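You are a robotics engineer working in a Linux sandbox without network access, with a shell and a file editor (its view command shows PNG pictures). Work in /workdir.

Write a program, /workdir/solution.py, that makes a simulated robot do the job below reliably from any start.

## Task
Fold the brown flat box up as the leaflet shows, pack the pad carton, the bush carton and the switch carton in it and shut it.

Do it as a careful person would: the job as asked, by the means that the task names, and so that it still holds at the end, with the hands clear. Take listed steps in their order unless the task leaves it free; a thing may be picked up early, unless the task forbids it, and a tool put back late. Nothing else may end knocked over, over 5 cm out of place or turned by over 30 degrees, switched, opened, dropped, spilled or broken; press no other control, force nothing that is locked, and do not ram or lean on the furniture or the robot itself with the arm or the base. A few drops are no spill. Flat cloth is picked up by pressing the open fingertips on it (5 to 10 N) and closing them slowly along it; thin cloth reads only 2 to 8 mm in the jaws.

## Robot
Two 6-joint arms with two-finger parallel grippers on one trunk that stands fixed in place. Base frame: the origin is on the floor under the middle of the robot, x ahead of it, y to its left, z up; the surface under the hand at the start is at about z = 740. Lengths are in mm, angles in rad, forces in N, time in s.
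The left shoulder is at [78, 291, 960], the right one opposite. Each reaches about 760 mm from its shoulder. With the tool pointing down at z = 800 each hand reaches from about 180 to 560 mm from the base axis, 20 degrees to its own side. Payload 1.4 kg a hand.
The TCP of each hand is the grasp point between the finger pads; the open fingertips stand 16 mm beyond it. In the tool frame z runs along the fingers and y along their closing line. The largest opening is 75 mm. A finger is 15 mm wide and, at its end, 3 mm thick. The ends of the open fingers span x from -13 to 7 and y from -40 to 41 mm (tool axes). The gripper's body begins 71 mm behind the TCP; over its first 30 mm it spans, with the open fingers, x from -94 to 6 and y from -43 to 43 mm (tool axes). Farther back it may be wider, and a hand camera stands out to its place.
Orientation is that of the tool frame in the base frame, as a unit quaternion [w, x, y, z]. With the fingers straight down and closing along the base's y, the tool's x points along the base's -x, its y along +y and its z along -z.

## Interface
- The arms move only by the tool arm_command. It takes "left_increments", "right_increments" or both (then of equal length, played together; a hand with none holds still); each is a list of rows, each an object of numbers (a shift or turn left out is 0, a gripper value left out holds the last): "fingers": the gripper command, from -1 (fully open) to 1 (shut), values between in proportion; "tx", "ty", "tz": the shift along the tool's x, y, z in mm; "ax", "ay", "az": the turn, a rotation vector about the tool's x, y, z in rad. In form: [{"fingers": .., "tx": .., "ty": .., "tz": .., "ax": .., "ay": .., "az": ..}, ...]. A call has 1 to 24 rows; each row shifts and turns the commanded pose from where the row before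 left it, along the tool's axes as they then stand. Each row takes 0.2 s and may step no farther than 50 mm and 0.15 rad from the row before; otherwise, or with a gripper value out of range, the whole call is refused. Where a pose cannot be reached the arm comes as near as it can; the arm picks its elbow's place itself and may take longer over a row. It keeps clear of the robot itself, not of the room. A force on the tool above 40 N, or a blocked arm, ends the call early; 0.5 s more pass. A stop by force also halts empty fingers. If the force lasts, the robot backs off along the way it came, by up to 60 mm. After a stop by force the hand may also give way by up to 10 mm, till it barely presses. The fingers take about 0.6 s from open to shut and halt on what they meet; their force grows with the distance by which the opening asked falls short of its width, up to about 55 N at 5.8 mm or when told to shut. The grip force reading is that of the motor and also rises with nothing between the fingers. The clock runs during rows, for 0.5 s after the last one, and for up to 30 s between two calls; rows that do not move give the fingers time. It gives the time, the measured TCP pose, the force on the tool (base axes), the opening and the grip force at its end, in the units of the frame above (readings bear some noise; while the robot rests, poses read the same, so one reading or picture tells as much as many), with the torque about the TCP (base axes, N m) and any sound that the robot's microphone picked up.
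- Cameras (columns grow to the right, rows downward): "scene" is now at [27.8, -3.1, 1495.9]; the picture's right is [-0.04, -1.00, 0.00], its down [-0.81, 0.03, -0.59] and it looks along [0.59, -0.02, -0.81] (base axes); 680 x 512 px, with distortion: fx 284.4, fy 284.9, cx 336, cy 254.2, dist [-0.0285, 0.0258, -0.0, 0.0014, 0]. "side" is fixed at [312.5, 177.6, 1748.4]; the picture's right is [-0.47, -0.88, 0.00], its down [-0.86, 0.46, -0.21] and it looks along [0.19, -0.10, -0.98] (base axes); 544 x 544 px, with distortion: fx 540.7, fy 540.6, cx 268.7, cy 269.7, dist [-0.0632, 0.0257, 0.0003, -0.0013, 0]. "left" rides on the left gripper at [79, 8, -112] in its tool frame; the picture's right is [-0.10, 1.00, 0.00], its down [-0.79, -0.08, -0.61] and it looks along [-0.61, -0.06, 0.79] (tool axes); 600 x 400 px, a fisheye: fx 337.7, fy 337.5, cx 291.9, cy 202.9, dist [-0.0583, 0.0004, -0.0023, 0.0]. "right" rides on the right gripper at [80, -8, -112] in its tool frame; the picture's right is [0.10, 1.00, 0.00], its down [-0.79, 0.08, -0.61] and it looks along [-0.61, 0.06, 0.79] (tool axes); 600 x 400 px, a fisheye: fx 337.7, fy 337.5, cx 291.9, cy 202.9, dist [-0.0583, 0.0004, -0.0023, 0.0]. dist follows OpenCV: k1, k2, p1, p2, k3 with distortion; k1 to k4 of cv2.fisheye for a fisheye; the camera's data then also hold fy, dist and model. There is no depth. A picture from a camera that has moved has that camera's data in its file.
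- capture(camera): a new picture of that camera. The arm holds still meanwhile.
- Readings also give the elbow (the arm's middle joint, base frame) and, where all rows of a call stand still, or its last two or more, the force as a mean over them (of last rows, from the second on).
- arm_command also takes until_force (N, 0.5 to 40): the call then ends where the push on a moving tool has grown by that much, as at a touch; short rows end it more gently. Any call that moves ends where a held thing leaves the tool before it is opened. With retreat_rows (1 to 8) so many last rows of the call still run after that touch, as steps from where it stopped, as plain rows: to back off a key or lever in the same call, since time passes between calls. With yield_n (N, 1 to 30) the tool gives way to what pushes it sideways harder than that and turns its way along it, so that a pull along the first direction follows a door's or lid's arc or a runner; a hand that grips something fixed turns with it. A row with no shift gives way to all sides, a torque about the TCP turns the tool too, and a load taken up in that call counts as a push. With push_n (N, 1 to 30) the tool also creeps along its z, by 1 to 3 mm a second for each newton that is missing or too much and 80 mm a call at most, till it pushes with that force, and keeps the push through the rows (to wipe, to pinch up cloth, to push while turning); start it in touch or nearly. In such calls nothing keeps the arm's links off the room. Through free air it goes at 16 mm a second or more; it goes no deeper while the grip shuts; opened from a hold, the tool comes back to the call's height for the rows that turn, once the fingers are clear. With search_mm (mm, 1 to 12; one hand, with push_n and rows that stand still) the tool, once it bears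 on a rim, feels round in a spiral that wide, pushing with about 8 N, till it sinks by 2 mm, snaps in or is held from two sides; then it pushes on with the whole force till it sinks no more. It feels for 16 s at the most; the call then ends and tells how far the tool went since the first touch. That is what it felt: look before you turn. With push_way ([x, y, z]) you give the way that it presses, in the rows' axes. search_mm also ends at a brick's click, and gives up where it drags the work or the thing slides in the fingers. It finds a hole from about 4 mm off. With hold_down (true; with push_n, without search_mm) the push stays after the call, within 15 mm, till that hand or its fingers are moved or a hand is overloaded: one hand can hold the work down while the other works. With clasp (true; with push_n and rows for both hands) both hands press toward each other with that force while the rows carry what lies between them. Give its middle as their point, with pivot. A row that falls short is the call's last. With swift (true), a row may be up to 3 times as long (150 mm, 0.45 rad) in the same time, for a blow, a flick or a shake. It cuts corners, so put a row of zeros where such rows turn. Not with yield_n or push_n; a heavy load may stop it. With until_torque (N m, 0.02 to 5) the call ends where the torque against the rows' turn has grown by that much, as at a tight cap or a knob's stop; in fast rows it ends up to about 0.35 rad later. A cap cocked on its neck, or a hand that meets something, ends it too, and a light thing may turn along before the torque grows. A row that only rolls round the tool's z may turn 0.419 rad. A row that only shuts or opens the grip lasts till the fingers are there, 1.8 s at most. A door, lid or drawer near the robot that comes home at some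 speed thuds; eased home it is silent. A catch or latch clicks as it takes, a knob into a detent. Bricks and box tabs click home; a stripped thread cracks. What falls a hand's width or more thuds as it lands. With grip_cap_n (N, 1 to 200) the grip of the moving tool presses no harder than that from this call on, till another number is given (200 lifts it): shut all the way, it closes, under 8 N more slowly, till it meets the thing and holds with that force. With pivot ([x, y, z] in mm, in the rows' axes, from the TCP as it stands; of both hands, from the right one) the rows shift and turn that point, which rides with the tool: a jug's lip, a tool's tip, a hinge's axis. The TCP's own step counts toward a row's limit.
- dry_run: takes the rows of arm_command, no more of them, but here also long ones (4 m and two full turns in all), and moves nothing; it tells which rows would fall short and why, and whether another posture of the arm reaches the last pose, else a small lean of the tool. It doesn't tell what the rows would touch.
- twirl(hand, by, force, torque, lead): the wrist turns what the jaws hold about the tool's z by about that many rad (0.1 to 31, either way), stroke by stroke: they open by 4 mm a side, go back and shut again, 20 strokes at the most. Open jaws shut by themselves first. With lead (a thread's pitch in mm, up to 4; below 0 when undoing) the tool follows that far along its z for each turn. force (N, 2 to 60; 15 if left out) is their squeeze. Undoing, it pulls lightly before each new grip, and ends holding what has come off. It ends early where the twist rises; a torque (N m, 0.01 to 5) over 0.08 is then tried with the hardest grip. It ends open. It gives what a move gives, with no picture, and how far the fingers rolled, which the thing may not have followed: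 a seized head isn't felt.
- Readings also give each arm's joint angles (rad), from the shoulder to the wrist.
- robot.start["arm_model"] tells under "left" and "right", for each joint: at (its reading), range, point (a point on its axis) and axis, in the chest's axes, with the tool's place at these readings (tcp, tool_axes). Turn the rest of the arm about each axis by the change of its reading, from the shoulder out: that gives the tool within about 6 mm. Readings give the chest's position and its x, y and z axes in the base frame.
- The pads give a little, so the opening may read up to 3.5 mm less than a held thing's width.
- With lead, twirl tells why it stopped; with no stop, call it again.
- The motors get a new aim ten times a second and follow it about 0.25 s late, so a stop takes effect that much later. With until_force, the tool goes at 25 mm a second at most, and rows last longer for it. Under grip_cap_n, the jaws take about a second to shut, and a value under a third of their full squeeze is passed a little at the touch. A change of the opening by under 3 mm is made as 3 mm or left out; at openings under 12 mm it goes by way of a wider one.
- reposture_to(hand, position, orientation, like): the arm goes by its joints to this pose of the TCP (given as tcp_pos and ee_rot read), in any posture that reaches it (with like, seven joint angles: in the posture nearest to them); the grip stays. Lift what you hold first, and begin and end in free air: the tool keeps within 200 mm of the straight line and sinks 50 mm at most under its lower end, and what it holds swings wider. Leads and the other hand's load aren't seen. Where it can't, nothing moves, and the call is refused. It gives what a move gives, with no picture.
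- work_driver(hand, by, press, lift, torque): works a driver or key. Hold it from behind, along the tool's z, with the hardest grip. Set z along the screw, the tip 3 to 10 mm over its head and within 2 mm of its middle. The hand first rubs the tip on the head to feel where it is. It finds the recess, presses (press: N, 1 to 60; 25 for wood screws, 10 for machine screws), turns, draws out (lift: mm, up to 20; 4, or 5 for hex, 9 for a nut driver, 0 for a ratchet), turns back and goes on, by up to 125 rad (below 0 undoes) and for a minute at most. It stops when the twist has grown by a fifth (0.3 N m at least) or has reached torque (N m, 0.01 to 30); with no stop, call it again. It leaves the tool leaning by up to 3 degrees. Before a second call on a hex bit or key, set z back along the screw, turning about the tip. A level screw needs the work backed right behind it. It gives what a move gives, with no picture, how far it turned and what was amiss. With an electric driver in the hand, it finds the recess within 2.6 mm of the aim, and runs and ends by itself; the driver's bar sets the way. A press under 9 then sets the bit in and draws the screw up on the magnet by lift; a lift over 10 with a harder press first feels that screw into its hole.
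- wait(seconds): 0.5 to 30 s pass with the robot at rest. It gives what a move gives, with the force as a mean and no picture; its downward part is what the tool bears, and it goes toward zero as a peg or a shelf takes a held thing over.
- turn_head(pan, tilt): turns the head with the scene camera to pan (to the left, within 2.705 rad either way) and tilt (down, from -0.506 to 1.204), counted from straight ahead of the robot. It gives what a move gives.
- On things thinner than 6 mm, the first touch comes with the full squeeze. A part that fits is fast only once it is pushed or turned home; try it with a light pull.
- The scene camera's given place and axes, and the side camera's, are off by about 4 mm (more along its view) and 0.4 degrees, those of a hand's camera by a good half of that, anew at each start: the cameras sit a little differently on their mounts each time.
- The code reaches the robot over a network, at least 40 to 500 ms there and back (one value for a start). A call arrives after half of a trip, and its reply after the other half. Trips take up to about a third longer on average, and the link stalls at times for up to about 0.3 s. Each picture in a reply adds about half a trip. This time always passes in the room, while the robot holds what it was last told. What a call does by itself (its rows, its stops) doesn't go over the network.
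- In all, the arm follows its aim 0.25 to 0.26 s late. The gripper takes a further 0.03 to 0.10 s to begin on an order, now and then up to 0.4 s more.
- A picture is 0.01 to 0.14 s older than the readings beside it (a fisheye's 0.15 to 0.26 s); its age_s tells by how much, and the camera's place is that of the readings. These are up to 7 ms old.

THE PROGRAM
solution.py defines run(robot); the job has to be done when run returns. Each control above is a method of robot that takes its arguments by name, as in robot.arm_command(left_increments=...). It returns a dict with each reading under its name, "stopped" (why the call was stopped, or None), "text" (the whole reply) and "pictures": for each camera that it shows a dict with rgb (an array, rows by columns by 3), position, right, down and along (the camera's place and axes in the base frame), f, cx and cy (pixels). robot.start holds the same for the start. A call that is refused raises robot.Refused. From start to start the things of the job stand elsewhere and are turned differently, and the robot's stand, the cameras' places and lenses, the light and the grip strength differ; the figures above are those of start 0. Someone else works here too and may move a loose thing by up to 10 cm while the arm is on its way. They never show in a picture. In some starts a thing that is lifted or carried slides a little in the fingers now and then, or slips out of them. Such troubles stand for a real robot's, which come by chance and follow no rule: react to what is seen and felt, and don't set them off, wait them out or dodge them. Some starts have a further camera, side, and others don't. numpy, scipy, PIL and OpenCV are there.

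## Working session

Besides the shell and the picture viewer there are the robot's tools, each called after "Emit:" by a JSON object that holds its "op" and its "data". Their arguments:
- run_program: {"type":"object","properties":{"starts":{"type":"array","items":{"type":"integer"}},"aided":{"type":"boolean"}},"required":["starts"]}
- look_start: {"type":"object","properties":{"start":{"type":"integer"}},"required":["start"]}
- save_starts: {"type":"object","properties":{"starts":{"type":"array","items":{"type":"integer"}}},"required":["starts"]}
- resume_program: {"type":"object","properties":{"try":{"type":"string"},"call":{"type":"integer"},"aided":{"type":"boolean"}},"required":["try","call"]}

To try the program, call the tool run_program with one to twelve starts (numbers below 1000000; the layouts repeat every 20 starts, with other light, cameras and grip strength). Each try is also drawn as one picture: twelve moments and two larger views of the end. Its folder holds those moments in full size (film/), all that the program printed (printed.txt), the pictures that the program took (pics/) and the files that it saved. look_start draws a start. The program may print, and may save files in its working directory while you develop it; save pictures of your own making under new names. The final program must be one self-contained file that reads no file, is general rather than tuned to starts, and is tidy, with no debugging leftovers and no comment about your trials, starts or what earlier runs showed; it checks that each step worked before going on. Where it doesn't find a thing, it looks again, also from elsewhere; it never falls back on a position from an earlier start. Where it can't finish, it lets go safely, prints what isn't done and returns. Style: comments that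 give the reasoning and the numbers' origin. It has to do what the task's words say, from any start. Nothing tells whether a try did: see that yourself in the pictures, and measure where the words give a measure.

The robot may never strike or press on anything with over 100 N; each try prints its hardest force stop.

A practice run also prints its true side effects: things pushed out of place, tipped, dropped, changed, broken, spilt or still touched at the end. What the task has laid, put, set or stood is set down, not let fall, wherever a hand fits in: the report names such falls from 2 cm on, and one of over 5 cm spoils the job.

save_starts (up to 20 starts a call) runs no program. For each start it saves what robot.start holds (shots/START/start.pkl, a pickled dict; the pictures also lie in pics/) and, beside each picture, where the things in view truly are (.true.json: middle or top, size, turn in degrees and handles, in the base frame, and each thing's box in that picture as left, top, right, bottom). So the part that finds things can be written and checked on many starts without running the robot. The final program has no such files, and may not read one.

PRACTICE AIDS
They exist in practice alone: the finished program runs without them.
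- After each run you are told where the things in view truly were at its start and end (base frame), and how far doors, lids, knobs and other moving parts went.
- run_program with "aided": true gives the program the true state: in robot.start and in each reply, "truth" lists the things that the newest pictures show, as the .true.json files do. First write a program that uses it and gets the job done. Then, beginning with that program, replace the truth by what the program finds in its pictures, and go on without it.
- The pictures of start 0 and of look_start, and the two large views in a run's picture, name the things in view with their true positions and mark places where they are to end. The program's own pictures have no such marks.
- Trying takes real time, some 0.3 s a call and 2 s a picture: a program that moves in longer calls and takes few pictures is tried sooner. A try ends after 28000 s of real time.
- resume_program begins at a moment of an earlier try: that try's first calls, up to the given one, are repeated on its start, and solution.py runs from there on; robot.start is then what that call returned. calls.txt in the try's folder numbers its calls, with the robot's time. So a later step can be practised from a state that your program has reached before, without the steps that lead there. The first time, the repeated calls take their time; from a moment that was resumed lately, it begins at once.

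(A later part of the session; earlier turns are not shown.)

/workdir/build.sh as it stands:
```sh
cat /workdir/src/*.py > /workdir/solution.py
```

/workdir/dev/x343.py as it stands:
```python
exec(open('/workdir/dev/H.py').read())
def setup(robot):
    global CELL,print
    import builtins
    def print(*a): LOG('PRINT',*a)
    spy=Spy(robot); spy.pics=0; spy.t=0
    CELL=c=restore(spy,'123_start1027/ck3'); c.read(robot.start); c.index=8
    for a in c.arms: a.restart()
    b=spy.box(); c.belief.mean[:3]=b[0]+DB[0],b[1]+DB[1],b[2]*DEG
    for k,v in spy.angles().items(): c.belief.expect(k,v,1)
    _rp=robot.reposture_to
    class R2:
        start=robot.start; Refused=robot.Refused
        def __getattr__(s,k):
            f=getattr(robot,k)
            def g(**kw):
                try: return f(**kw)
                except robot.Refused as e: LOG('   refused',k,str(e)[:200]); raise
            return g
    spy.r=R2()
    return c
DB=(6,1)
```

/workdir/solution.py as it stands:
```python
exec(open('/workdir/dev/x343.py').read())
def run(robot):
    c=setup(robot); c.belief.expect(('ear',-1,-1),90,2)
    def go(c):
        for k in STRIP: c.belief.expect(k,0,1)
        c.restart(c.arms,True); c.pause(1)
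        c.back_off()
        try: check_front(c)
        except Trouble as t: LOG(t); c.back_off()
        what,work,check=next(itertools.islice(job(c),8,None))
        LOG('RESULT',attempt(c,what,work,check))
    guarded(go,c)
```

```bash
cd /workdir && grep -v "^sights\|   fit\|^back_off\|seat_tabs:184" runs/132*/log.txt | cut -c1-150 | head -60
```

```text
   scan {'front': (36, 40.8), 'top': (54, 31.7), 'inner': (54, 57.9)}
the tabs have not clicked home
drag:267 f e[2,0,-2] o0 L3 F[0,-1,1] b e[0,3,0] o0 L7 F[0,-1,0] #78 
drag:271 f e[-1,1,2] o0 L18 F[-2,1,16] b e[-3,-1,7] o0 L57 F[-1,-1,10] #81 back=3 lid=-4
drag:279 f e[-5,-17,2] o0 L42 F[0,-8,10] b e[-38,-14,0] o0 L50 F[-6,-7,10] #83 box [355, 69, 741] -170.0 t0 front=45 back=6 lid=-3
drag:287 f e[-2,-9,2] o0 L47 F[-1,-6,9] b e[-29,-2,-1] o0 L78 F[-7,-6,14] #84 box [357, 60, 741] -171.0 t0 
   ! 85 stopped in row 2 (right hand): the force on the tool passed its limit at 40 N (the readings are from after the stop); the commanded pose is no
drag:287 f e[-2,-8,3] o0 L2 F[0,1,0] b e[2,14,-2] o0 L0 F[0,0,1] #87 box [358, 57, 741] -171.0 t0 
PRINT roll the front wall over: stopped in row 2 (right hand): the force on the tool passed its limit at 40 N (the readings are from after the stop); 
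   scan {'front': (42, 45.1), 'top': (48, 32.6), 'inner': (48, 56.8)}
PRINT roll the front wall over: the tabs have not clicked home
drag:267 f e[2,1,3] o0 L5 F[2,-5,0] b e[-1,-1,-5] o0 L3 F[2,0,-1] #105 
drag:271 f e[2,2,1] o0 L30 F[2,-1,13] b e[-1,-2,3] o0 L27 F[2,1,14] #108 back=2
drag:279 f e[2,-10,1] o0 L36 F[1,-6,9] b e[-26,-11,3] o0 L49 F[-4,-6,13] #109 box [360, 18, 741] -174.0 t0 
drag:287 f e[0,7,1] o0 L33 F[0,-2,10] b e[-9,2,3] o0 L54 F[-4,-2,11] #110 box [364, 3, 741] -178.0 t0 
drag:287 f e[0,7,1] o0 L30 F[-2,0,14] b e[-7,3,3] o0 L70 F[-5,-4,14] #111 
drag:287 f e[-1,7,1] o0 L30 F[-1,2,12] b e[-7,3,3] o0 L77 F[-6,-2,16] #112 
drag:287 f e[-1,8,1] o0 L32 F[0,0,12] b e[-8,3,3] o0 L84 F[-9,-3,17] #113 
drag:289 f e[1,0,-4] o0 L9 F[0,0,-1] b e[2,0,-7] o0 L8 F[1,0,-3] #114 
fold_front:214 f e[0,0,0] o0 L2 F[2,1,-2] #119 back=5
__init__:91 b e[-2,-1,-2] o0 L4 F[2,2,2] #120 
press:97 b e[-8,-1,2] o0 L92 F[2,2,22] #124 
raise_bent_strip:176 f e[1,-2,-6] o50 L8 F[-1,-3,-1] #126 front=82 top=46
seat_tabs:187 f e[4,-2,-5] o28 L32 F[0,-6,-1] #140 box [363, 5, 741] -179.0 t0 top=72 e+-=92 e--=92
seat_tabs:187 f e[3,-1,-4] o30 L26 F[2,-7,-2] #141 inner=92
seat_tabs:187 b e[-11,-3,2] o0 L87 F[-1,1,17] #145 box [363, 6, 741] -179.0 t0 inner=99 e+-=90 e--=90
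seat_tabs:187 f e[3,-1,-3] o25 L33 F[1,-5,-2] #146 
seat_tabs:187 f e[3,-1,-3] o25 L33 F[1,-5,-2] #146 
seat_tabs:187 b e[-12,-3,2] o0 L95 F[1,2,20] #150 box [364, 6, 741] -179.0 t0 top=69 inner=108
seat_tabs:187 f e[2,-2,-2] o20 L34 F[-2,-2,-1] #151 
seat_tabs:187 f e[2,-2,-2] o20 L34 F[-2,-2,-1] #151 
seat_tabs:188 f e[1,-1,-1] o15 L25 F[0,-4,2] #152 box [364, 6, 743] -179.0 t1 inner=112
seat_tabs:198 f e[1,-2,-3] o12 L24 F[1,-4,1] #153 box [364, 6, 741] -180.0 t0 
seat_tabs:198 f e[1,-1,-5] o10 L17 F[-3,-2,4] #154 inner=110
seat_tabs:198 f e[1,-1,-5] o10 L24 F[1,-2,12] #155 
seat_tabs:198 f e[0,-1,-15] o9 L30 F[-1,-1,13] #156 top=78 inner=102
seat_tabs:198 f e[0,-2,-13] o9 L32 F[1,-3,-6] #157 box [365, 6, 743] -180.0 t1 
   ! 158 stopped in row 2 (right hand): the force on the tool passed its limit at 40 N (the readings are from after the stop); the commanded pose is n
seat_tabs:201 b e[-12,-3,2] o0 L95 F[1,2,19] #161 box [365, 5, 741] -179.0 t0 back=8
seat_tabs:201 f e[1,-2,-4] o24 L6 F[-3,2,-1] #162 
seat_tabs:201 f e[1,-2,-4] o24 L6 F[-3,2,-1] #162 
seat_tabs:203 f e[3,-2,-3] o12 L18 F[-2,1,7] #163 box [366, 6, 741] -179.0 t0 inner=100
   ! 164 heard: click, click
seat_tabs:203 f e[3,-2,-3] o8 L23 F[3,-7,11] #164 top=83 inner=97
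seat_tabs:203 f e[3,-2,-3] o8 L28 F[0,-5,-2] #165 
fold_front:233 f e[2,-1,-3] o30 L9 F[-1,1,-2] #166 
leave:100 b e[-1,2,-4] o0 L3 F[2,0,0] #167 box [365, 5, 741] -179.0 t0 
check_front:245 f e[3,3,-2] o30 L5 F[2,1,-1] b e[3,1,-6] o0 L3 F[3,-2,-1] #168 
RESULT True
```

```bash
cd /workdir && sh build.sh && python3 -m py_compile solution.py && awk 'length>110{print FILENAME": "FNR}' src/*.py; python3 -m pyflakes solution.py 2>&1 | head; diff /tmp/solution_121.py solution.py; cp solution.py /tmp/solution_133.py; rm -rf /tmp/src_133; cp -r src /tmp/src_133
```

```text
python3.13: No module named pyflakes
921,925c921
<             # Card that slides between the fingers passes for a thing lost: press on and carry on.
<             row = re.search(r"row (\d+).*held thing left", reply["stopped"] or "")
<             if not row or not tries:
<                 raise Trouble(reply["stopped"] or "out of reach")
<             if pressing:
---
>             if pressing and tries > 0:
927,928c923,930
<             done = np.searchsorted(ends, first + int(row[1]))
<             return self.move({arm: steps[done:] for arm, steps in paths.items()}, tries - 1, **options)
---
>             # Card that slides between the fingers passes for a thing lost, and card that jolts a hand
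>             # at rest passes for a blow. Both are let pass a few times.
>             resting = [f"|{arm.name} hand" for arm in self.arms if arm not in paths]
>             row = re.search(rf"row (\d+).*(held thing left{''.join(resting)})", reply["stopped"] or "")
>             if not row or tries <= 0:
>                 raise Trouble(reply["stopped"] or "out of reach")
>             done, cost = np.searchsorted(ends, first + int(row[1])), 1 if "held" in row[2] else 4
>             return self.move({arm: steps[done:] for arm, steps in paths.items()}, tries - cost, **options)
1274a1277,1282
> def strip_is_flat(cell):
>     """Whether front wall, top and inner wall still lie about level."""
>     front, top, inner = map(cell.belief.angle, STRIP)
>     return front + (top + inner) / 2 < 14
> 
> 
1282,1283c1290,1291
<     # Far apart, the two fingers turn the blank best.
<     lines = {cell.front: (-155, -100, -40), cell.back: (275, 225, 170)}
---
>     # Far apart, the two fingers turn the blank best. A half raised strip overhangs the floor's edge.
>     lines = {cell.front: (-155, -100, -40) if strip_is_flat(cell) else (-10,), cell.back: (275, 225, 170)}
1551a1560,1564
>         # A top that has sprung back once has too little spring left. Then they are sheared down.
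>         if cell.clicks < 2 and arm.opening < 12:
>             cell.go(arm, *[wall.astride(12, 24, gap=11, depth=depth)] * 2)
>             for slant, down in ((12, 4), (0, 10), (0, 0)):
>                 wall.squeeze(55, slant, down, depth)
1562,1563c1575,1579
<     hold = Hold(cell, cell.back, (0, 30), cell.back.easy_axes(cell.at(0, 30), 22, -62), 0)
<     if angle + bent / 2 < 14:
---
>     cell.park(arm)
>     # Tilted so far, the holding hand's wrist stays 30 mm from the other's when that leans inward.
>     spot = (10 * cell.mirror, 34)
>     hold = Hold(cell, cell.back, spot, cell.back.easy_axes(cell.at(*spot), 26, -62), 0)
>     if strip_is_flat(cell):
1574,1576c1590,1595
<     seat_tabs(cell, wall)
<     cell.go(arm, *[wall.astride(0, 30, gap=10)] * 2, wall.step(11, 90, 0, 30), grip_cap_n=200)
<     hold.leave()
---
>     try:
>         seat_tabs(cell, wall)
>     finally:
>         # A strip that isn't home springs against both fingers, which would lift a box not held down.
>         cell.go(arm, *[wall.astride(0, 30, gap=10)] * 2, wall.step(11, 90, 0, 30), grip_cap_n=200)
>         hold.leave()
```

Emit:
{"op": "run_program", "data": {"starts": [1032,1034,1036,1037,1038,1039,1040,1041,1042,1043,1047,1053]}}

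```text
start 1032: the program ran to its end; ended at 966 s after 429 calls; force stops 0; side effects: none; picture: runs/133_start1032/film.png
truly, at the start (base frame, mm): brown flat box middle [466.0, -64.0, 741.0], turned 13.0 degrees; pad carton middle [497.0, 339.0, 748.0], turned -63.0 degrees; brown flat box inside top [466.0, -62.0, 743.0], turned 13.0 degrees; bush carton middle [436.0, -369.0, 750.0], turned 81.0 degrees; switch carton middle [304.0, -413.0, 751.0], turned -15.0 degrees; brown flat box left lid wing middle [310.0, 98.0, 741.0], turned to 0.0 degrees (shut 90.0, open 0.0); brown flat box left back ear middle [321.0, 2.0, 741.0], turned to 0.0 degrees (shut 90.0, open 0.0); brown flat box left front ear middle [364.0, -187.0, 741.0], turned to -0.0 degrees (shut 90.0, open 0.0); brown flat box lid middle [424.0, 120.0, 741.0], turned to 0.0 degrees (shut 90.0, open 0.0); brown flat box left side middle [342.0, -92.0, 741.0], turned to 0.0 degrees (shut 90.0, open 0.0); brown flat box back wall middle [444.0, 31.0, 741.0], turned to -0.0 degrees (shut 90.0, open 0.0); brown flat box lid flap middle [404.0, 206.0, 741.0], turned to 0.0 degrees (shut 90.0, open 0.0); brown flat box wall top middle [494.0, -187.0, 741.0], turned to -0.0 degrees (shut 90.0, open 0.0); brown flat box front wall middle [488.0, -159.0, 741.0], turned to -0.0 degrees (shut 90.0, open 0.0); brown flat box inner wall middle [500.0, -215.0, 741.0], turned to -0.0 degrees (shut 90.0, open 0.0); brown flat box right lid wing middle [536.0, 149.0, 741.0], turned to 0.0 degrees (shut 90.0, open 0.0)
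truly, at the end (base frame, mm): brown flat box middle [361.0, 3.0, 742.0], turned 1.0 degrees; pad carton middle [494.0, 360.0, 748.0], turned -66.0 degrees; brown flat box inside top [361.0, 4.0, 743.0], turned 1.0 degrees; bush carton middle [436.0, -369.0, 750.0], turned 81.0 degrees; switch carton middle [304.0, -413.0, 751.0], turned -15.0 degrees; brown flat box lid flap middle [359.0, 279.0, 742.0], turned to 0.5 degrees (shut 90.0, open 0.0); brown flat box left lid wing middle [243.0, 194.0, 742.0], turned to 0.2 degrees (shut 90.0, open 0.0); brown flat box lid middle [360.0, 192.0, 741.0], turned to 0.0 degrees (shut 90.0, open 0.0); brown flat box inner wall middle [363.0, -152.0, 742.0], turned to 0.1 degrees (shut 90.0, open 0.0); brown flat box right lid wing middle [476.0, 196.0, 742.0], turned to 0.3 degrees (shut 90.0, open 0.0); brown flat box wall top middle [363.0, -124.0, 742.0], turned to -0.1 degrees (shut 90.0, open 0.0); brown flat box back wall middle [360.0, 100.0, 742.0], turned to -0.0 degrees (shut 90.0, open 0.0); brown flat box left back ear middle [289.0, 70.0, 766.0], turned to 90.2 degrees (shut 90.0, open 0.0); brown flat box front wall middle [362.0, -95.0, 742.0], turned to 0.1 degrees (shut 90.0, open 0.0); brown flat box left front ear middle [291.0, -64.0, 766.0], turned to 93.9 degrees (shut 90.0, open 0.0); brown flat box right back ear middle [433.0, 72.0, 766.0], turned to 88.7 degrees (shut 90.0, open 0.0)
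truly, parts that move: brown flat box left lid wing turns from 90 (shut) to 0 (open) degrees: 0 at the start, 0 to 0.2 on the way, 0.2 at the end; brown flat box left back ear turns from 90 (shut) to 0 (open) degrees: 0 at the start, -69.5 to 164.7 on the way, 90.2 at the end; brown flat box left front ear turns from 90 (shut) to 0 (open) degrees: -0 at the start, -69.6 to 165.9 on the way, 93.9 at the end; brown flat box lid turns from 90 (shut) to 0 (open) degrees: 0 at the start, -0.1 to 5.1 on the way, 0 at the end; brown flat box left side turns from 90 (shut) to 0 (open) degrees: 0 at the start, 0 to 158.1 on the way, 91.8 at the end; brown flat box back wall turns from 90 (shut) to 0 (open) degrees: -0 at the start, -6.9 to 1 on the way, -0 at the end; brown flat box lid flap turns from 90 (shut) to 0 (open) degrees: 0 at the start, -0.1 to 0.6 on the way, 0.5 at the end; brown flat box wall top turns from 90 (shut) to 0 (open) degrees: -0 at the start, -0.3 to 2 on the way, -0.1 at the end
roll the front wall over: out of reach
roll the front wall over: the tabs have not clicked home
roll the front wall over: out of reach
roll the front wall over: the tabs have not clicked home
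roll the front wall over: out of reach
roll the front wall over: the tabs have not clicked home
roll the front wall over: out of reach
roll the front wall over: the tabs have not clicked home
roll the front wall over: out of reach
roll the front wall over: the tabs have not clicked home
roll the front wall over: out of reach
roll the front wall over: the tabs have not clicked home
Not done: roll the front wall over, fold up the back, fold in the wings, fold in the flap, pack the pad carton, pack the bush carton, pack the switch carton, shut the lid

start 1034: the program ran to its end; ended at 1038 s after 534 calls; force stops 0; side effects: none; picture: runs/133_start1034/film.png
truly, at the start (base frame, mm): brown flat box middle [358.0, 51.0, 741.0], turned 147.0 degrees; pad carton middle [500.0, 396.0, 748.0], turned -151.0 degrees; brown flat box inside top [358.0, 50.0, 743.0], turned 147.0 degrees; bush carton middle [432.0, -231.0, 750.0], turned -146.0 degrees; switch carton middle [329.0, -381.0, 751.0], turned -82.0 degrees; brown flat box left lid wing middle [351.0, -174.0, 741.0], turned to 0.0 degrees (shut 90.0, open 0.0); brown flat box right side middle [252.0, 120.0, 741.0], turned to 0.0 degrees (shut 90.0, open 0.0); brown flat box front wall middle [412.0, 133.0, 741.0], turned to -0.0 degrees (shut 90.0, open 0.0); brown flat box left back ear middle [412.0, -99.0, 741.0], turned to 0.0 degrees (shut 90.0, open 0.0); brown flat box right front ear middle [305.0, 202.0, 741.0], turned to -0.0 degrees (shut 90.0, open 0.0); brown flat box wall top middle [427.0, 157.0, 741.0], turned to -0.0 degrees (shut 90.0, open 0.0); brown flat box lid middle [255.0, -108.0, 741.0], turned to -0.0 degrees (shut 90.0, open 0.0); brown flat box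 back wall middle [305.0, -31.0, 741.0], turned to -0.0 degrees (shut 90.0, open 0.0); brown flat box right back ear middle [199.0, 39.0, 741.0], turned to 0.0 degrees (shut 90.0, open 0.0); brown flat box inner wall middle [443.0, 181.0, 741.0], turned to -0.0 degrees (shut 90.0, open 0.0); brown flat box lid flap middle [207.0, -181.0, 741.0], turned to 0.0 degrees (shut 90.0, open 0.0)
truly, at the end (base frame, mm): brown flat box middle [372.0, 6.0, 741.0], turned -179.0 degrees; pad carton middle [372.0, 2.0, 751.0], turned 88.0 degrees; brown flat box inside top [372.0, 4.0, 743.0], turned -179.0 degrees; bush carton middle [432.0, 7.0, 753.0], turned -89.0 degrees; switch carton middle [315.0, 8.0, 754.0], turned 91.0 degrees; brown flat box wall top middle [372.0, 74.0, 793.0], turned to 81.8 degrees (shut 90.0, open 0.0); brown flat box right front ear middle [300.0, 74.0, 767.0], turned to 89.6 degrees (shut 90.0, open 0.0); brown flat box front wall middle [372.0, 78.0, 767.0], turned to 89.5 degrees (shut 90.0, open 0.0); brown flat box right back ear middle [301.0, -63.0, 767.0], turned to 90.0 degrees (shut 90.0, open 0.0); brown flat box inner wall middle [372.0, 71.0, 768.0], turned to 97.3 degrees (shut 90.0, open 0.0); brown flat box back wall middle [373.0, -67.0, 767.0], turned to 87.6 degrees (shut 90.0, open 0.0); brown flat box lid flap middle [372.0, 66.0, 769.0], turned to 86.4 degrees (shut 90.0, open 0.0); brown flat box left front ear middle [443.0, 75.0, 766.0], turned to 89.6 degrees (shut 90.0, open 0.0); brown flat box left back ear middle [445.0, -62.0, 766.0], turned to 90.1 degrees (shut 90.0, open 0.0)
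truly, parts that move: brown flat box left lid wing turns from 90 (shut) to 0 (open) degrees: 0 at the start, -0.6 to 159.6 on the way, 92.8 at the end; brown flat box right side turns from 90 (shut) to 0 (open) degrees: 0 at the start, 0 to 147.3 on the way, 90.9 at the end; brown flat box front wall turns from 90 (shut) to 0 (open) degrees: -0 at the start, -8.3 to 90.7 on the way, 89.5 at the end; brown flat box left back ear turns from 90 (shut) to 0 (open) degrees: 0 at the start, -72.5 to 159 on the way, 90.1 at the end; brown flat box right front ear turns from 90 (shut) to 0 (open) degrees: -0 at the start, -30 to 166.4 on the way, 89.6 at the end; brown flat box wall top turns from 90 (shut) to 0 (open) degrees: -0 at the start, -0.3 to 98.8 on the way, 81.8 at the end; brown flat box lid turns from 90 (shut) to 0 (open) degrees: -0 at the start, -1.9 to 93.3 on the way, 93.3 at the end; brown flat box back wall turns from 90 (shut) to 0 (open) degrees: -0 at the start, -6.1 to 90.5 on the way, 87.6 at the end
The box is folded, packed and shut.

start 1036: the program ran to its end; ended at 1100 s after 540 calls; force stops 0; side effects: none; picture: runs/133_start1036/film.png
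truly, at the start (base frame, mm): brown flat box middle [334.0, 114.0, 741.0], turned 157.0 degrees; pad carton middle [342.0, 449.0, 748.0], turned 66.0 degrees; brown flat box inside top [333.0, 113.0, 743.0], turned 157.0 degrees; bush carton middle [304.0, -281.0, 750.0], turned 62.0 degrees; switch carton middle [577.0, -292.0, 751.0], turned -164.0 degrees; brown flat box left lid wing middle [365.0, -108.0, 741.0], turned to 0.0 degrees (shut 90.0, open 0.0); brown flat box lid middle [259.0, -59.0, 741.0], turned to -0.0 degrees (shut 90.0, open 0.0); brown flat box lid flap middle [225.0, -140.0, 741.0], turned to 0.0 degrees (shut 90.0, open 0.0); brown flat box left back ear middle [412.0, -25.0, 741.0], turned to 0.0 degrees (shut 90.0, open 0.0); brown flat box back wall middle [295.0, 25.0, 741.0], turned to -0.0 degrees (shut 90.0, open 0.0); brown flat box right side middle [217.0, 165.0, 741.0], turned to 0.0 degrees (shut 90.0, open 0.0); brown flat box front wall middle [372.0, 204.0, 741.0], turned to -0.0 degrees (shut 90.0, open 0.0); brown flat box wall top middle [383.0, 230.0, 741.0], turned to -0.0 degrees (shut 90.0, open 0.0); brown flat box right front ear middle [255.0, 254.0, 741.0], turned to -0.0 degrees (shut 90.0, open 0.0); brown flat box right lid wing middle [151.0, -17.0, 741.0], turned to 0.0 degrees (shut 90.0, open 0.0); brown flat box right back ear middle [179.0, 76.0, 741.0], turned to 0.0 degrees (shut 90.0, open 0.0)
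truly, at the end (base frame, mm): brown flat box middle [372.0, -1.0, 741.0], turned -179.0 degrees; pad carton middle [373.0, -1.0, 751.0], turned -90.0 degrees; brown flat box inside top [372.0, -3.0, 743.0], turned -179.0 degrees; bush carton middle [432.0, -4.0, 753.0], turned -89.0 degrees; switch carton middle [314.0, -4.0, 754.0], turned -89.0 degrees; brown flat box wall top middle [371.0, 68.0, 793.0], turned to 81.8 degrees (shut 90.0, open 0.0); brown flat box right front ear middle [299.0, 67.0, 767.0], turned to 89.6 degrees (shut 90.0, open 0.0); brown flat box right back ear middle [299.0, -69.0, 767.0], turned to 90.4 degrees (shut 90.0, open 0.0); brown flat box front wall middle [371.0, 71.0, 767.0], turned to 89.5 degrees (shut 90.0, open 0.0); brown flat box back wall middle [373.0, -73.0, 767.0], turned to 87.6 degrees (shut 90.0, open 0.0); brown flat box inner wall middle [371.0, 64.0, 768.0], turned to 97.3 degrees (shut 90.0, open 0.0); brown flat box lid flap middle [371.0, 59.0, 770.0], turned to 86.9 degrees (shut 90.0, open 0.0); brown flat box left front ear middle [443.0, 68.0, 766.0], turned to 89.6 degrees (shut 90.0, open 0.0); brown flat box left back ear middle [445.0, -68.0, 766.0], turned to 90.9 degrees (shut 90.0, open 0.0)
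truly, parts that move: brown flat box left lid wing turns from 90 (shut) to 0 (open) degrees: 0 at the start, -2.2 to 157.3 on the way, 93 at the end; brown flat box lid turns from 90 (shut) to 0 (open) degrees: -0 at the start, -1.3 to 92.9 on the way, 92.9 at the end; brown flat box lid flap turns from 90 (shut) to 0 (open) degrees: 0 at the start, -20.4 to 125.8 on the way, 86.9 at the end; brown flat box left back ear turns from 90 (shut) to 0 (open) degrees: 0 at the start, -76.2 to 155.5 on the way, 90.9 at the end; brown flat box back wall turns from 90 (shut) to 0 (open) degrees: -0 at the start, -11 to 90.5 on the way, 87.6 at the end; brown flat box right side turns from 90 (shut) to 0 (open) degrees: 0 at the start, 0 to 146.1 on the way, 89.6 at the end; brown flat box front wall turns from 90 (shut) to 0 (open) degrees: -0 at the start, -6.9 to 90.7 on the way, 89.5 at the end; brown flat box wall top turns from 90 (shut) to 0 (open) degrees: -0 at the start, -0.2 to 98.8 on the way, 81.8 at the end
The box is folded, packed and shut.

start 1037: the program ran to its end; ended at 1088 s after 526 calls; force stops 0; side effects: none; picture: runs/133_start1037/film.png
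truly, at the start (base frame, mm): brown flat box middle [281.0, 56.0, 741.0], turned -171.0 degrees; pad carton middle [383.0, 301.0, 748.0], turned -157.0 degrees; brown flat box inside top [281.0, 54.0, 743.0], turned -171.0 degrees; bush carton middle [359.0, -429.0, 750.0], turned -148.0 degrees; switch carton middle [453.0, -268.0, 751.0], turned 19.0 degrees; brown flat box left side middle [406.0, 77.0, 741.0], turned to 0.0 degrees (shut 90.0, open 0.0); brown flat box front wall middle [265.0, 152.0, 741.0], turned to -0.0 degrees (shut 90.0, open 0.0); brown flat box left front ear middle [390.0, 173.0, 741.0], turned to -0.0 degrees (shut 90.0, open 0.0); brown flat box wall top middle [260.0, 180.0, 741.0], turned to -0.0 degrees (shut 90.0, open 0.0); brown flat box back wall middle [297.0, -40.0, 741.0], turned to -0.0 degrees (shut 90.0, open 0.0); brown flat box inner wall middle [255.0, 208.0, 741.0], turned to -0.0 degrees (shut 90.0, open 0.0); brown flat box left back ear middle [422.0, -19.0, 741.0], turned to 0.0 degrees (shut 90.0, open 0.0); brown flat box lid middle [312.0, -131.0, 741.0], turned to -0.0 degrees (shut 90.0, open 0.0); brown flat box lid flap middle [326.0, -217.0, 741.0], turned to 0.0 degrees (shut 90.0, open 0.0); brown flat box right side middle [155.0, 35.0, 741.0], turned to 0.0 degrees (shut 90.0, open 0.0); brown flat box right lid wing middle [198.0, -153.0, 741.0], turned to 0.0 degrees (shut 90.0, open 0.0)
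truly, at the end (base frame, mm): brown flat box middle [364.0, 3.0, 741.0], turned -180.0 degrees; pad carton middle [365.0, -1.0, 751.0], turned 90.0 degrees; brown flat box inside top [364.0, 2.0, 743.0], turned -180.0 degrees; bush carton middle [424.0, 6.0, 753.0], turned -89.0 degrees; switch carton middle [305.0, 6.0, 754.0], turned 91.0 degrees; brown flat box wall top middle [364.0, 72.0, 793.0], turned to 84.3 degrees (shut 90.0, open 0.0); brown flat box right front ear middle [292.0, 71.0, 767.0], turned to 89.6 degrees (shut 90.0, open 0.0); brown flat box front wall middle [364.0, 75.0, 767.0], turned to 89.5 degrees (shut 90.0, open 0.0); brown flat box back wall middle [365.0, -69.0, 767.0], turned to 87.6 degrees (shut 90.0, open 0.0); brown flat box inner wall middle [364.0, 68.0, 768.0], turned to 94.9 degrees (shut 90.0, open 0.0); brown flat box lid flap middle [364.0, 63.0, 768.0], turned to 86.2 degrees (shut 90.0, open 0.0); brown flat box left front ear middle [435.0, 72.0, 766.0], turned to 89.6 degrees (shut 90.0, open 0.0); brown flat box left back ear middle [437.0, -64.0, 766.0], turned to 90.0 degrees (shut 90.0, open 0.0)
truly, parts that move: brown flat box left side turns from 90 (shut) to 0 (open) degrees: 0 at the start, 0 to 160.1 on the way, 91.4 at the end; brown flat box front wall turns from 90 (shut) to 0 (open) degrees: -0 at the start, -9.9 to 90.6 on the way, 89.5 at the end; brown flat box left front ear turns from 90 (shut) to 0 (open) degrees: -0 at the start, -75.9 to 154.5 on the way, 89.6 at the end; brown flat box wall top turns from 90 (shut) to 0 (open) degrees: -0 at the start, -0.2 to 98.5 on the way, 84.3 at the end; brown flat box back wall turns from 90 (shut) to 0 (open) degrees: -0 at the start, -9 to 90.5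 on the way, 87.6 at the end; brown flat box inner wall turns from 90 (shut) to 0 (open) degrees: -0 at the start, -0 to 109.4 on the way, 94.9 at the end; brown flat box left back ear turns from 90 (shut) to 0 (open) degrees: 0 at the start, -75.8 to 159.1 on the way, 90 at the end; brown flat box lid turns from 90 (shut) to 0 (open) degrees: -0 at the start, -2.1 to 93.6 on the way, 93.6 at the end
The box is folded, packed and shut.

start 1038: the program ran to its end; ended at 1143 s after 518 calls; force stops 0; side effects: none; picture: runs/133_start1038/film.png
truly, at the start (base frame, mm): brown flat box middle [399.0, -122.0, 741.0], turned -163.0 degrees; pad carton middle [372.0, 364.0, 748.0], turned 118.0 degrees; brown flat box inside top [399.0, -123.0, 743.0], turned -163.0 degrees; bush carton middle [519.0, -498.0, 750.0], turned -134.0 degrees; switch carton middle [660.0, -454.0, 751.0], turned 147.0 degrees; brown flat box inner wall middle [354.0, 26.0, 741.0], turned to -0.0 degrees (shut 90.0, open 0.0); brown flat box wall top middle [362.0, -1.0, 741.0], turned to -0.0 degrees (shut 90.0, open 0.0); brown flat box right front ear middle [249.0, -66.0, 741.0], turned to -0.0 degrees (shut 90.0, open 0.0); brown flat box front wall middle [370.0, -29.0, 741.0], turned to -0.0 degrees (shut 90.0, open 0.0); brown flat box right side middle [277.0, -159.0, 741.0], turned to 0.0 degrees (shut 90.0, open 0.0); brown flat box left front ear middle [492.0, 9.0, 741.0], turned to -0.0 degrees (shut 90.0, open 0.0); brown flat box left side middle [520.0, -85.0, 741.0], turned to 0.0 degrees (shut 90.0, open 0.0); brown flat box right lid wing middle [344.0, -340.0, 741.0], turned to 0.0 degrees (shut 90.0, open 0.0); brown flat box right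 back ear middle [306.0, -251.0, 741.0], turned to 0.0 degrees (shut 90.0, open 0.0); brown flat box back wall middle [427.0, -215.0, 741.0], turned to -0.0 degrees (shut 90.0, open 0.0); brown flat box lid flap middle [480.0, -386.0, 741.0], turned to 0.0 degrees (shut 90.0, open 0.0)
truly, at the end (base frame, mm): brown flat box middle [370.0, 3.0, 741.0], turned 180.0 degrees; pad carton middle [368.0, 1.0, 751.0], turned 87.0 degrees; brown flat box inside top [370.0, 2.0, 743.0], turned 180.0 degrees; bush carton middle [429.0, -1.0, 753.0], turned -90.0 degrees; switch carton middle [311.0, 6.0, 754.0], turned -92.0 degrees; brown flat box wall top middle [371.0, 72.0, 793.0], turned to 84.1 degrees (shut 90.0, open 0.0); brown flat box right front ear middle [298.0, 72.0, 767.0], turned to 89.6 degrees (shut 90.0, open 0.0); brown flat box front wall middle [371.0, 75.0, 767.0], turned to 89.5 degrees (shut 90.0, open 0.0); brown flat box right back ear middle [297.0, -65.0, 767.0], turned to 89.6 degrees (shut 90.0, open 0.0); brown flat box inner wall middle [370.0, 68.0, 768.0], turned to 95.0 degrees (shut 90.0, open 0.0); brown flat box back wall middle [370.0, -69.0, 767.0], turned to 87.7 degrees (shut 90.0, open 0.0); brown flat box lid flap middle [370.0, 64.0, 767.0], turned to 85.5 degrees (shut 90.0, open 0.0); brown flat box left front ear middle [443.0, 71.0, 767.0], turned to 89.6 degrees (shut 90.0, open 0.0); brown flat box left back ear middle [443.0, -65.0, 767.0], turned to 89.5 degrees (shut 90.0, open 0.0)
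truly, parts that move: brown flat box inner wall turns from 90 (shut) to 0 (open) degrees: -0 at the start, -0 to 110.3 on the way, 95 at the end; brown flat box wall top turns from 90 (shut) to 0 (open) degrees: -0 at the start, -0.2 to 98.2 on the way, 84.1 at the end; brown flat box right front ear turns from 90 (shut) to 0 (open) degrees: -0 at the start, -19.6 to 165.9 on the way, 89.6 at the end; brown flat box front wall turns from 90 (shut) to 0 (open) degrees: -0 at the start, -5.3 to 90.7 on the way, 89.5 at the end; brown flat box right side turns from 90 (shut) to 0 (open) degrees: 0 at the start, 0 to 143.2 on the way, 90.1 at the end; brown flat box left front ear turns from 90 (shut) to 0 (open) degrees: -0 at the start, -38.1 to 147.1 on the way, 89.6 at the end; brown flat box left side turns from 90 (shut) to 0 (open) degrees: 0 at the start, 0 to 149.2 on the way, 89.8 at the end; brown flat box right lid wing turns from 90 (shut) to 0 (open) degrees: 0 at the start, 0 to 156.4 on the way, 92.3 at the end
The box is folded, packed and shut.

start 1039: the program ran to its end; ended at 1083 s after 555 calls; force stops 0; side effects: none; picture: runs/133_start1039/film.png
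truly, at the start (base frame, mm): brown flat box middle [362.0, 166.0, 741.0], turned 152.0 degrees; pad carton middle [419.0, 461.0, 748.0], turned -111.0 degrees; brown flat box inside top [361.0, 165.0, 743.0], turned 152.0 degrees; bush carton middle [380.0, -187.0, 750.0], turned 165.0 degrees; switch carton middle [464.0, -69.0, 751.0], turned -70.0 degrees; brown flat box lid flap middle [232.0, -78.0, 741.0], turned to 0.0 degrees (shut 90.0, open 0.0); brown flat box lid middle [273.0, -1.0, 741.0], turned to -0.0 degrees (shut 90.0, open 0.0); brown flat box left lid wing middle [374.0, -58.0, 741.0], turned to 0.0 degrees (shut 90.0, open 0.0); brown flat box right side middle [250.0, 226.0, 741.0], turned to 0.0 degrees (shut 90.0, open 0.0); brown flat box back wall middle [316.0, 80.0, 741.0], turned to -0.0 degrees (shut 90.0, open 0.0); brown flat box right lid wing middle [169.0, 51.0, 741.0], turned to 0.0 degrees (shut 90.0, open 0.0); brown flat box right front ear middle [296.0, 312.0, 741.0], turned to -0.0 degrees (shut 90.0, open 0.0); brown flat box front wall middle [408.0, 252.0, 741.0], turned to -0.0 degrees (shut 90.0, open 0.0); brown flat box wall top middle [421.0, 278.0, 741.0], turned to -0.0 degrees (shut 90.0, open 0.0); brown flat box left back ear middle [429.0, 21.0, 741.0], turned to 0.0 degrees (shut 90.0, open 0.0); brown flat box inner wall middle [435.0, 303.0, 741.0], turned to -0.0 degrees (shut 90.0, open 0.0)
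truly, at the end (base frame, mm): brown flat box middle [371.0, 2.0, 741.0], turned -179.0 degrees; pad carton middle [368.0, -1.0, 751.0], turned 91.0 degrees; brown flat box inside top [371.0, 0.0, 743.0], turned -179.0 degrees; bush carton middle [427.0, 2.0, 753.0], turned -89.0 degrees; switch carton middle [310.0, 1.0, 754.0], turned 92.0 degrees; brown flat box wall top middle [370.0, 70.0, 793.0], turned to 83.8 degrees (shut 90.0, open 0.0); brown flat box front wall middle [370.0, 74.0, 767.0], turned to 89.5 degrees (shut 90.0, open 0.0); brown flat box right back ear middle [298.0, -67.0, 767.0], turned to 90.1 degrees (shut 90.0, open 0.0); brown flat box back wall middle [371.0, -71.0, 767.0], turned to 87.6 degrees (shut 90.0, open 0.0); brown flat box inner wall middle [370.0, 67.0, 768.0], turned to 95.3 degrees (shut 90.0, open 0.0); brown flat box lid flap middle [370.0, 62.0, 770.0], turned to 86.6 degrees (shut 90.0, open 0.0); brown flat box left front ear middle [442.0, 71.0, 767.0], turned to 89.6 degrees (shut 90.0, open 0.0); brown flat box left back ear middle [444.0, -66.0, 767.0], turned to 89.8 degrees (shut 90.0, open 0.0)
truly, parts that move: brown flat box lid flap turns from 90 (shut) to 0 (open) degrees: 0 at the start, -19.9 to 122.8 on the way, 86.6 at the end; brown flat box lid turns from 90 (shut) to 0 (open) degrees: -0 at the start, -1.7 to 93.1 on the way, 93.1 at the end; brown flat box left lid wing turns from 90 (shut) to 0 (open) degrees: 0 at the start, -0.5 to 157 on the way, 93.4 at the end; brown flat box right side turns from 90 (shut) to 0 (open) degrees: 0 at the start, 0 to 147.9 on the way, 89.6 at the end; brown flat box back wall turns from 90 (shut) to 0 (open) degrees: -0 at the start, -1.2 to 90.5 on the way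, 87.6 at the end; brown flat box right lid wing turns from 90 (shut) to 0 (open) degrees: 0 at the start, -0.9 to 155.9 on the way, 91.2 at the end; brown flat box right front ear turns from 90 (shut) to 0 (open) degrees: -0 at the start, -32.7 to 165.2 on the way, 89.6 at the end; brown flat box front wall turns from 90 (shut) to 0 (open) degrees: -0 at the start, -7.4 to 90.6 on the way, 89.5 at the end
The box is folded, packed and shut.

start 1040: the program ran to its end; ended at 1135 s after 544 calls; force stops 0; side effects: none; picture: runs/133_start1040/film.png
truly, at the start (base frame, mm): brown flat box middle [474.0, 96.0, 741.0], turned 164.0 degrees; pad carton middle [552.0, 339.0, 748.0], turned -108.0 degrees; brown flat box inside top [473.0, 95.0, 743.0], turned 164.0 degrees; bush carton middle [488.0, -307.0, 750.0], turned 61.0 degrees; switch carton middle [596.0, -232.0, 751.0], turned -68.0 degrees; brown flat box right lid wing middle [309.0, -57.0, 741.0], turned to 0.0 degrees (shut 90.0, open 0.0); brown flat box lid flap middle [398.0, -170.0, 741.0], turned to 0.0 degrees (shut 90.0, open 0.0); brown flat box lid middle [422.0, -86.0, 741.0], turned to -0.0 degrees (shut 90.0, open 0.0); brown flat box right side middle [351.0, 131.0, 741.0], turned to 0.0 degrees (shut 90.0, open 0.0); brown flat box right back ear middle [325.0, 38.0, 741.0], turned to 0.0 degrees (shut 90.0, open 0.0); brown flat box right front ear middle [378.0, 225.0, 741.0], turned to -0.0 degrees (shut 90.0, open 0.0); brown flat box back wall middle [447.0, 3.0, 741.0], turned to -0.0 degrees (shut 90.0, open 0.0); brown flat box left lid wing middle [533.0, -121.0, 741.0], turned to 0.0 degrees (shut 90.0, open 0.0); brown flat box front wall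 middle [500.0, 190.0, 741.0], turned to -0.0 degrees (shut 90.0, open 0.0); brown flat box wall top middle [508.0, 218.0, 741.0], turned to -0.0 degrees (shut 90.0, open 0.0); brown flat box inner wall middle [516.0, 245.0, 741.0], turned to -0.0 degrees (shut 90.0, open 0.0)
truly, at the end (base frame, mm): brown flat box middle [399.0, 3.0, 741.0], turned 180.0 degrees; pad carton middle [394.0, 2.0, 751.0], turned -90.0 degrees; brown flat box inside top [399.0, 2.0, 743.0], turned 180.0 degrees; bush carton middle [453.0, 2.0, 753.0], turned 90.0 degrees; switch carton middle [341.0, 5.0, 754.0], turned 90.0 degrees; brown flat box wall top middle [399.0, 72.0, 793.0], turned to 81.5 degrees (shut 90.0, open 0.0); brown flat box right front ear middle [328.0, 72.0, 766.0], turned to 89.6 degrees (shut 90.0, open 0.0); brown flat box right back ear middle [327.0, -65.0, 766.0], turned to 90.1 degrees (shut 90.0, open 0.0); brown flat box front wall middle [399.0, 75.0, 767.0], turned to 89.5 degrees (shut 90.0, open 0.0); brown flat box back wall middle [399.0, -69.0, 767.0], turned to 87.6 degrees (shut 90.0, open 0.0); brown flat box inner wall middle [399.0, 68.0, 768.0], turned to 97.6 degrees (shut 90.0, open 0.0); brown flat box lid flap middle [399.0, 64.0, 768.0], turned to 86.1 degrees (shut 90.0, open 0.0); brown flat box left front ear middle [472.0, 72.0, 767.0], turned to 89.6 degrees (shut 90.0, open 0.0); brown flat box left back ear middle [472.0, -65.0, 767.0], turned to 89.9 degrees (shut 90.0, open 0.0)
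truly, parts that move: brown flat box right lid wing turns from 90 (shut) to 0 (open) degrees: 0 at the start, 0 to 157.4 on the way, 93.1 at the end; brown flat box lid flap turns from 90 (shut) to 0 (open) degrees: 0 at the start, -20.3 to 122.3 on the way, 86.1 at the end; brown flat box lid turns from 90 (shut) to 0 (open) degrees: -0 at the start, -2.3 to 93.7 on the way, 93.7 at the end; brown flat box right side turns from 90 (shut) to 0 (open) degrees: 0 at the start, 0 to 158.5 on the way, 91.3 at the end; brown flat box right back ear turns from 90 (shut) to 0 (open) degrees: 0 at the start, -70.8 to 165 on the way, 90.1 at the end; brown flat box right front ear turns from 90 (shut) to 0 (open) degrees: -0 at the start, -70.8 to 166.1 on the way, 89.6 at the end; brown flat box back wall turns from 90 (shut) to 0 (open) degrees: -0 at the start, -3.6 to 90.5 on the way, 87.6 at the end; brown flat box left lid wing turns from 90 (shut) to 0 (open) degrees: 0 at the start, -0.1 to 157.4 on the way, 92.1 at the end
The box is folded, packed and shut.

start 1041: the program ran to its end; ended at 1180 s after 575 calls; force stops 0; side effects: none; picture: runs/133_start1041/film.png
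truly, at the start (base frame, mm): brown flat box middle [453.0, 179.0, 741.0], turned 145.0 degrees; pad carton middle [451.0, 482.0, 748.0], turned 143.0 degrees; brown flat box inside top [452.0, 178.0, 743.0], turned 145.0 degrees; bush carton middle [496.0, -338.0, 750.0], turned -166.0 degrees; switch carton middle [561.0, -79.0, 751.0], turned -78.0 degrees; brown flat box right back ear middle [294.0, 172.0, 741.0], turned to 0.0 degrees (shut 90.0, open 0.0); brown flat box right lid wing middle [248.0, 87.0, 741.0], turned to 0.0 degrees (shut 90.0, open 0.0); brown flat box right side middle [349.0, 252.0, 741.0], turned to 0.0 degrees (shut 90.0, open 0.0); brown flat box back wall middle [398.0, 99.0, 741.0], turned to -0.0 degrees (shut 90.0, open 0.0); brown flat box lid middle [346.0, 23.0, 741.0], turned to 0.0 degrees (shut 90.0, open 0.0); brown flat box right front ear middle [405.0, 332.0, 741.0], turned to -0.0 degrees (shut 90.0, open 0.0); brown flat box lid flap middle [296.0, -48.0, 741.0], turned to 0.0 degrees (shut 90.0, open 0.0); brown flat box front wall middle [509.0, 259.0, 741.0], turned to -0.0 degrees (shut 90.0, open 0.0); brown flat box left back ear middle [503.0, 27.0, 741.0], turned to 0.0 degrees (shut 90.0, open 0.0); brown flat box wall top middle [525.0, 283.0, 741.0], turned to -0.0 degrees (shut 90.0, open 0.0); brown flat box left lid wing middle [439.0, -45.0, 741.0], turned to 0.0 degrees (shut 90.0, open 0.0)
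truly, at the end (base frame, mm): brown flat box middle [367.0, 1.0, 741.0], turned -180.0 degrees; pad carton middle [366.0, -3.0, 751.0], turned 90.0 degrees; brown flat box inside top [367.0, 0.0, 743.0], turned -180.0 degrees; bush carton middle [424.0, -2.0, 753.0], turned -90.0 degrees; switch carton middle [307.0, 4.0, 754.0], turned 90.0 degrees; brown flat box wall top middle [366.0, 70.0, 793.0], turned to 81.7 degrees (shut 90.0, open 0.0); brown flat box front wall middle [366.0, 73.0, 767.0], turned to 89.5 degrees (shut 90.0, open 0.0); brown flat box right back ear middle [294.0, -67.0, 767.0], turned to 90.8 degrees (shut 90.0, open 0.0); brown flat box inner wall middle [366.0, 66.0, 768.0], turned to 97.5 degrees (shut 90.0, open 0.0); brown flat box back wall middle [367.0, -71.0, 767.0], turned to 87.7 degrees (shut 90.0, open 0.0); brown flat box lid flap middle [366.0, 62.0, 770.0], turned to 86.8 degrees (shut 90.0, open 0.0); brown flat box left front ear middle [438.0, 70.0, 766.0], turned to 89.6 degrees (shut 90.0, open 0.0); brown flat box left back ear middle [439.0, -66.0, 766.0], turned to 91.1 degrees (shut 90.0, open 0.0)
truly, parts that move: brown flat box right back ear turns from 90 (shut) to 0 (open) degrees: 0 at the start, -33.6 to 164.3 on the way, 90.8 at the end; brown flat box right lid wing turns from 90 (shut) to 0 (open) degrees: 0 at the start, 0 to 156.3 on the way, 92.2 at the end; brown flat box right side turns from 90 (shut) to 0 (open) degrees: 0 at the start, 0 to 148.1 on the way, 89.7 at the end; brown flat box back wall turns from 90 (shut) to 0 (open) degrees: -0 at the start, -9 to 90.5 on the way, 87.7 at the end; brown flat box lid turns from 90 (shut) to 0 (open) degrees: 0 at the start, -1.3 to 92.9 on the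 way, 92.9 at the end; brown flat box right front ear turns from 90 (shut) to 0 (open) degrees: -0 at the start, -33.7 to 165.9 on the way, 89.6 at the end; brown flat box lid flap turns from 90 (shut) to 0 (open) degrees: 0 at the start, -20.1 to 124 on the way, 86.8 at the end; brown flat box front wall turns from 90 (shut) to 0 (open) degrees: -0 at the start, -6.2 to 90.7 on the way, 89.5 at the end
pack the bush carton: the bush carton slipped out of the fingers
pack the bush carton: the bush carton does not lie in the box
The box is folded, packed and shut.

start 1042: the program ran to its end; ended at 1102 s after 574 calls; force stops 0; side effects: none; picture: runs/133_start1042/film.png
truly, at the start (base frame, mm): brown flat box middle [313.0, 218.0, 741.0], turned 166.0 degrees; pad carton middle [426.0, 457.0, 748.0], turned -38.0 degrees; brown flat box inside top [313.0, 217.0, 743.0], turned 166.0 degrees; bush carton middle [225.0, -283.0, 750.0], turned -134.0 degrees; switch carton middle [516.0, 20.0, 751.0], turned 22.0 degrees; brown flat box front wall middle [336.0, 313.0, 741.0], turned to -0.0 degrees (shut 90.0, open 0.0); brown flat box wall top middle [343.0, 341.0, 741.0], turned to -0.0 degrees (shut 90.0, open 0.0); brown flat box back wall middle [290.0, 124.0, 741.0], turned to -0.0 degrees (shut 90.0, open 0.0); brown flat box right side middle [190.0, 248.0, 741.0], turned to 0.0 degrees (shut 90.0, open 0.0); brown flat box lid middle [269.0, 34.0, 741.0], turned to 0.0 degrees (shut 90.0, open 0.0); brown flat box inner wall middle [350.0, 368.0, 741.0], turned to -0.0 degrees (shut 90.0, open 0.0); brown flat box lid flap middle [248.0, -51.0, 741.0], turned to 0.0 degrees (shut 90.0, open 0.0); brown flat box left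 side middle [437.0, 188.0, 741.0], turned to 0.0 degrees (shut 90.0, open 0.0); brown flat box right front ear middle [213.0, 343.0, 741.0], turned to -0.0 degrees (shut 90.0, open 0.0); brown flat box left front ear middle [460.0, 283.0, 741.0], turned to -0.0 degrees (shut 90.0, open 0.0); brown flat box left lid wing middle [381.0, 4.0, 741.0], turned to 0.0 degrees (shut 90.0, open 0.0)
truly, at the end (base frame, mm): brown flat box middle [373.0, 0.0, 741.0], turned -179.0 degrees; pad carton middle [374.0, -5.0, 751.0], turned -91.0 degrees; brown flat box inside top [373.0, -2.0, 743.0], turned -179.0 degrees; bush carton middle [444.0, 3.0, 753.0], turned 92.0 degrees; switch carton middle [312.0, -4.0, 754.0], turned -90.0 degrees; brown flat box wall top middle [372.0, 69.0, 793.0], turned to 83.1 degrees (shut 90.0, open 0.0); brown flat box right back ear middle [301.0, -69.0, 767.0], turned to 90.1 degrees (shut 90.0, open 0.0); brown flat box right front ear middle [300.0, 68.0, 767.0], turned to 89.6 degrees (shut 90.0, open 0.0); brown flat box front wall middle [372.0, 72.0, 767.0], turned to 89.5 degrees (shut 90.0, open 0.0); brown flat box back wall middle [374.0, -73.0, 767.0], turned to 87.6 degrees (shut 90.0, open 0.0); brown flat box inner wall middle [372.0, 65.0, 768.0], turned to 96.1 degrees (shut 90.0, open 0.0); brown flat box lid flap middle [372.0, 60.0, 769.0], turned to 86.2 degrees (shut 90.0, open 0.0); brown flat box left front ear middle [444.0, 69.0, 766.0], turned to 89.6 degrees (shut 90.0, open 0.0); brown flat box left back ear middle [446.0, -67.0, 766.0], turned to 90.2 degrees (shut 90.0, open 0.0)
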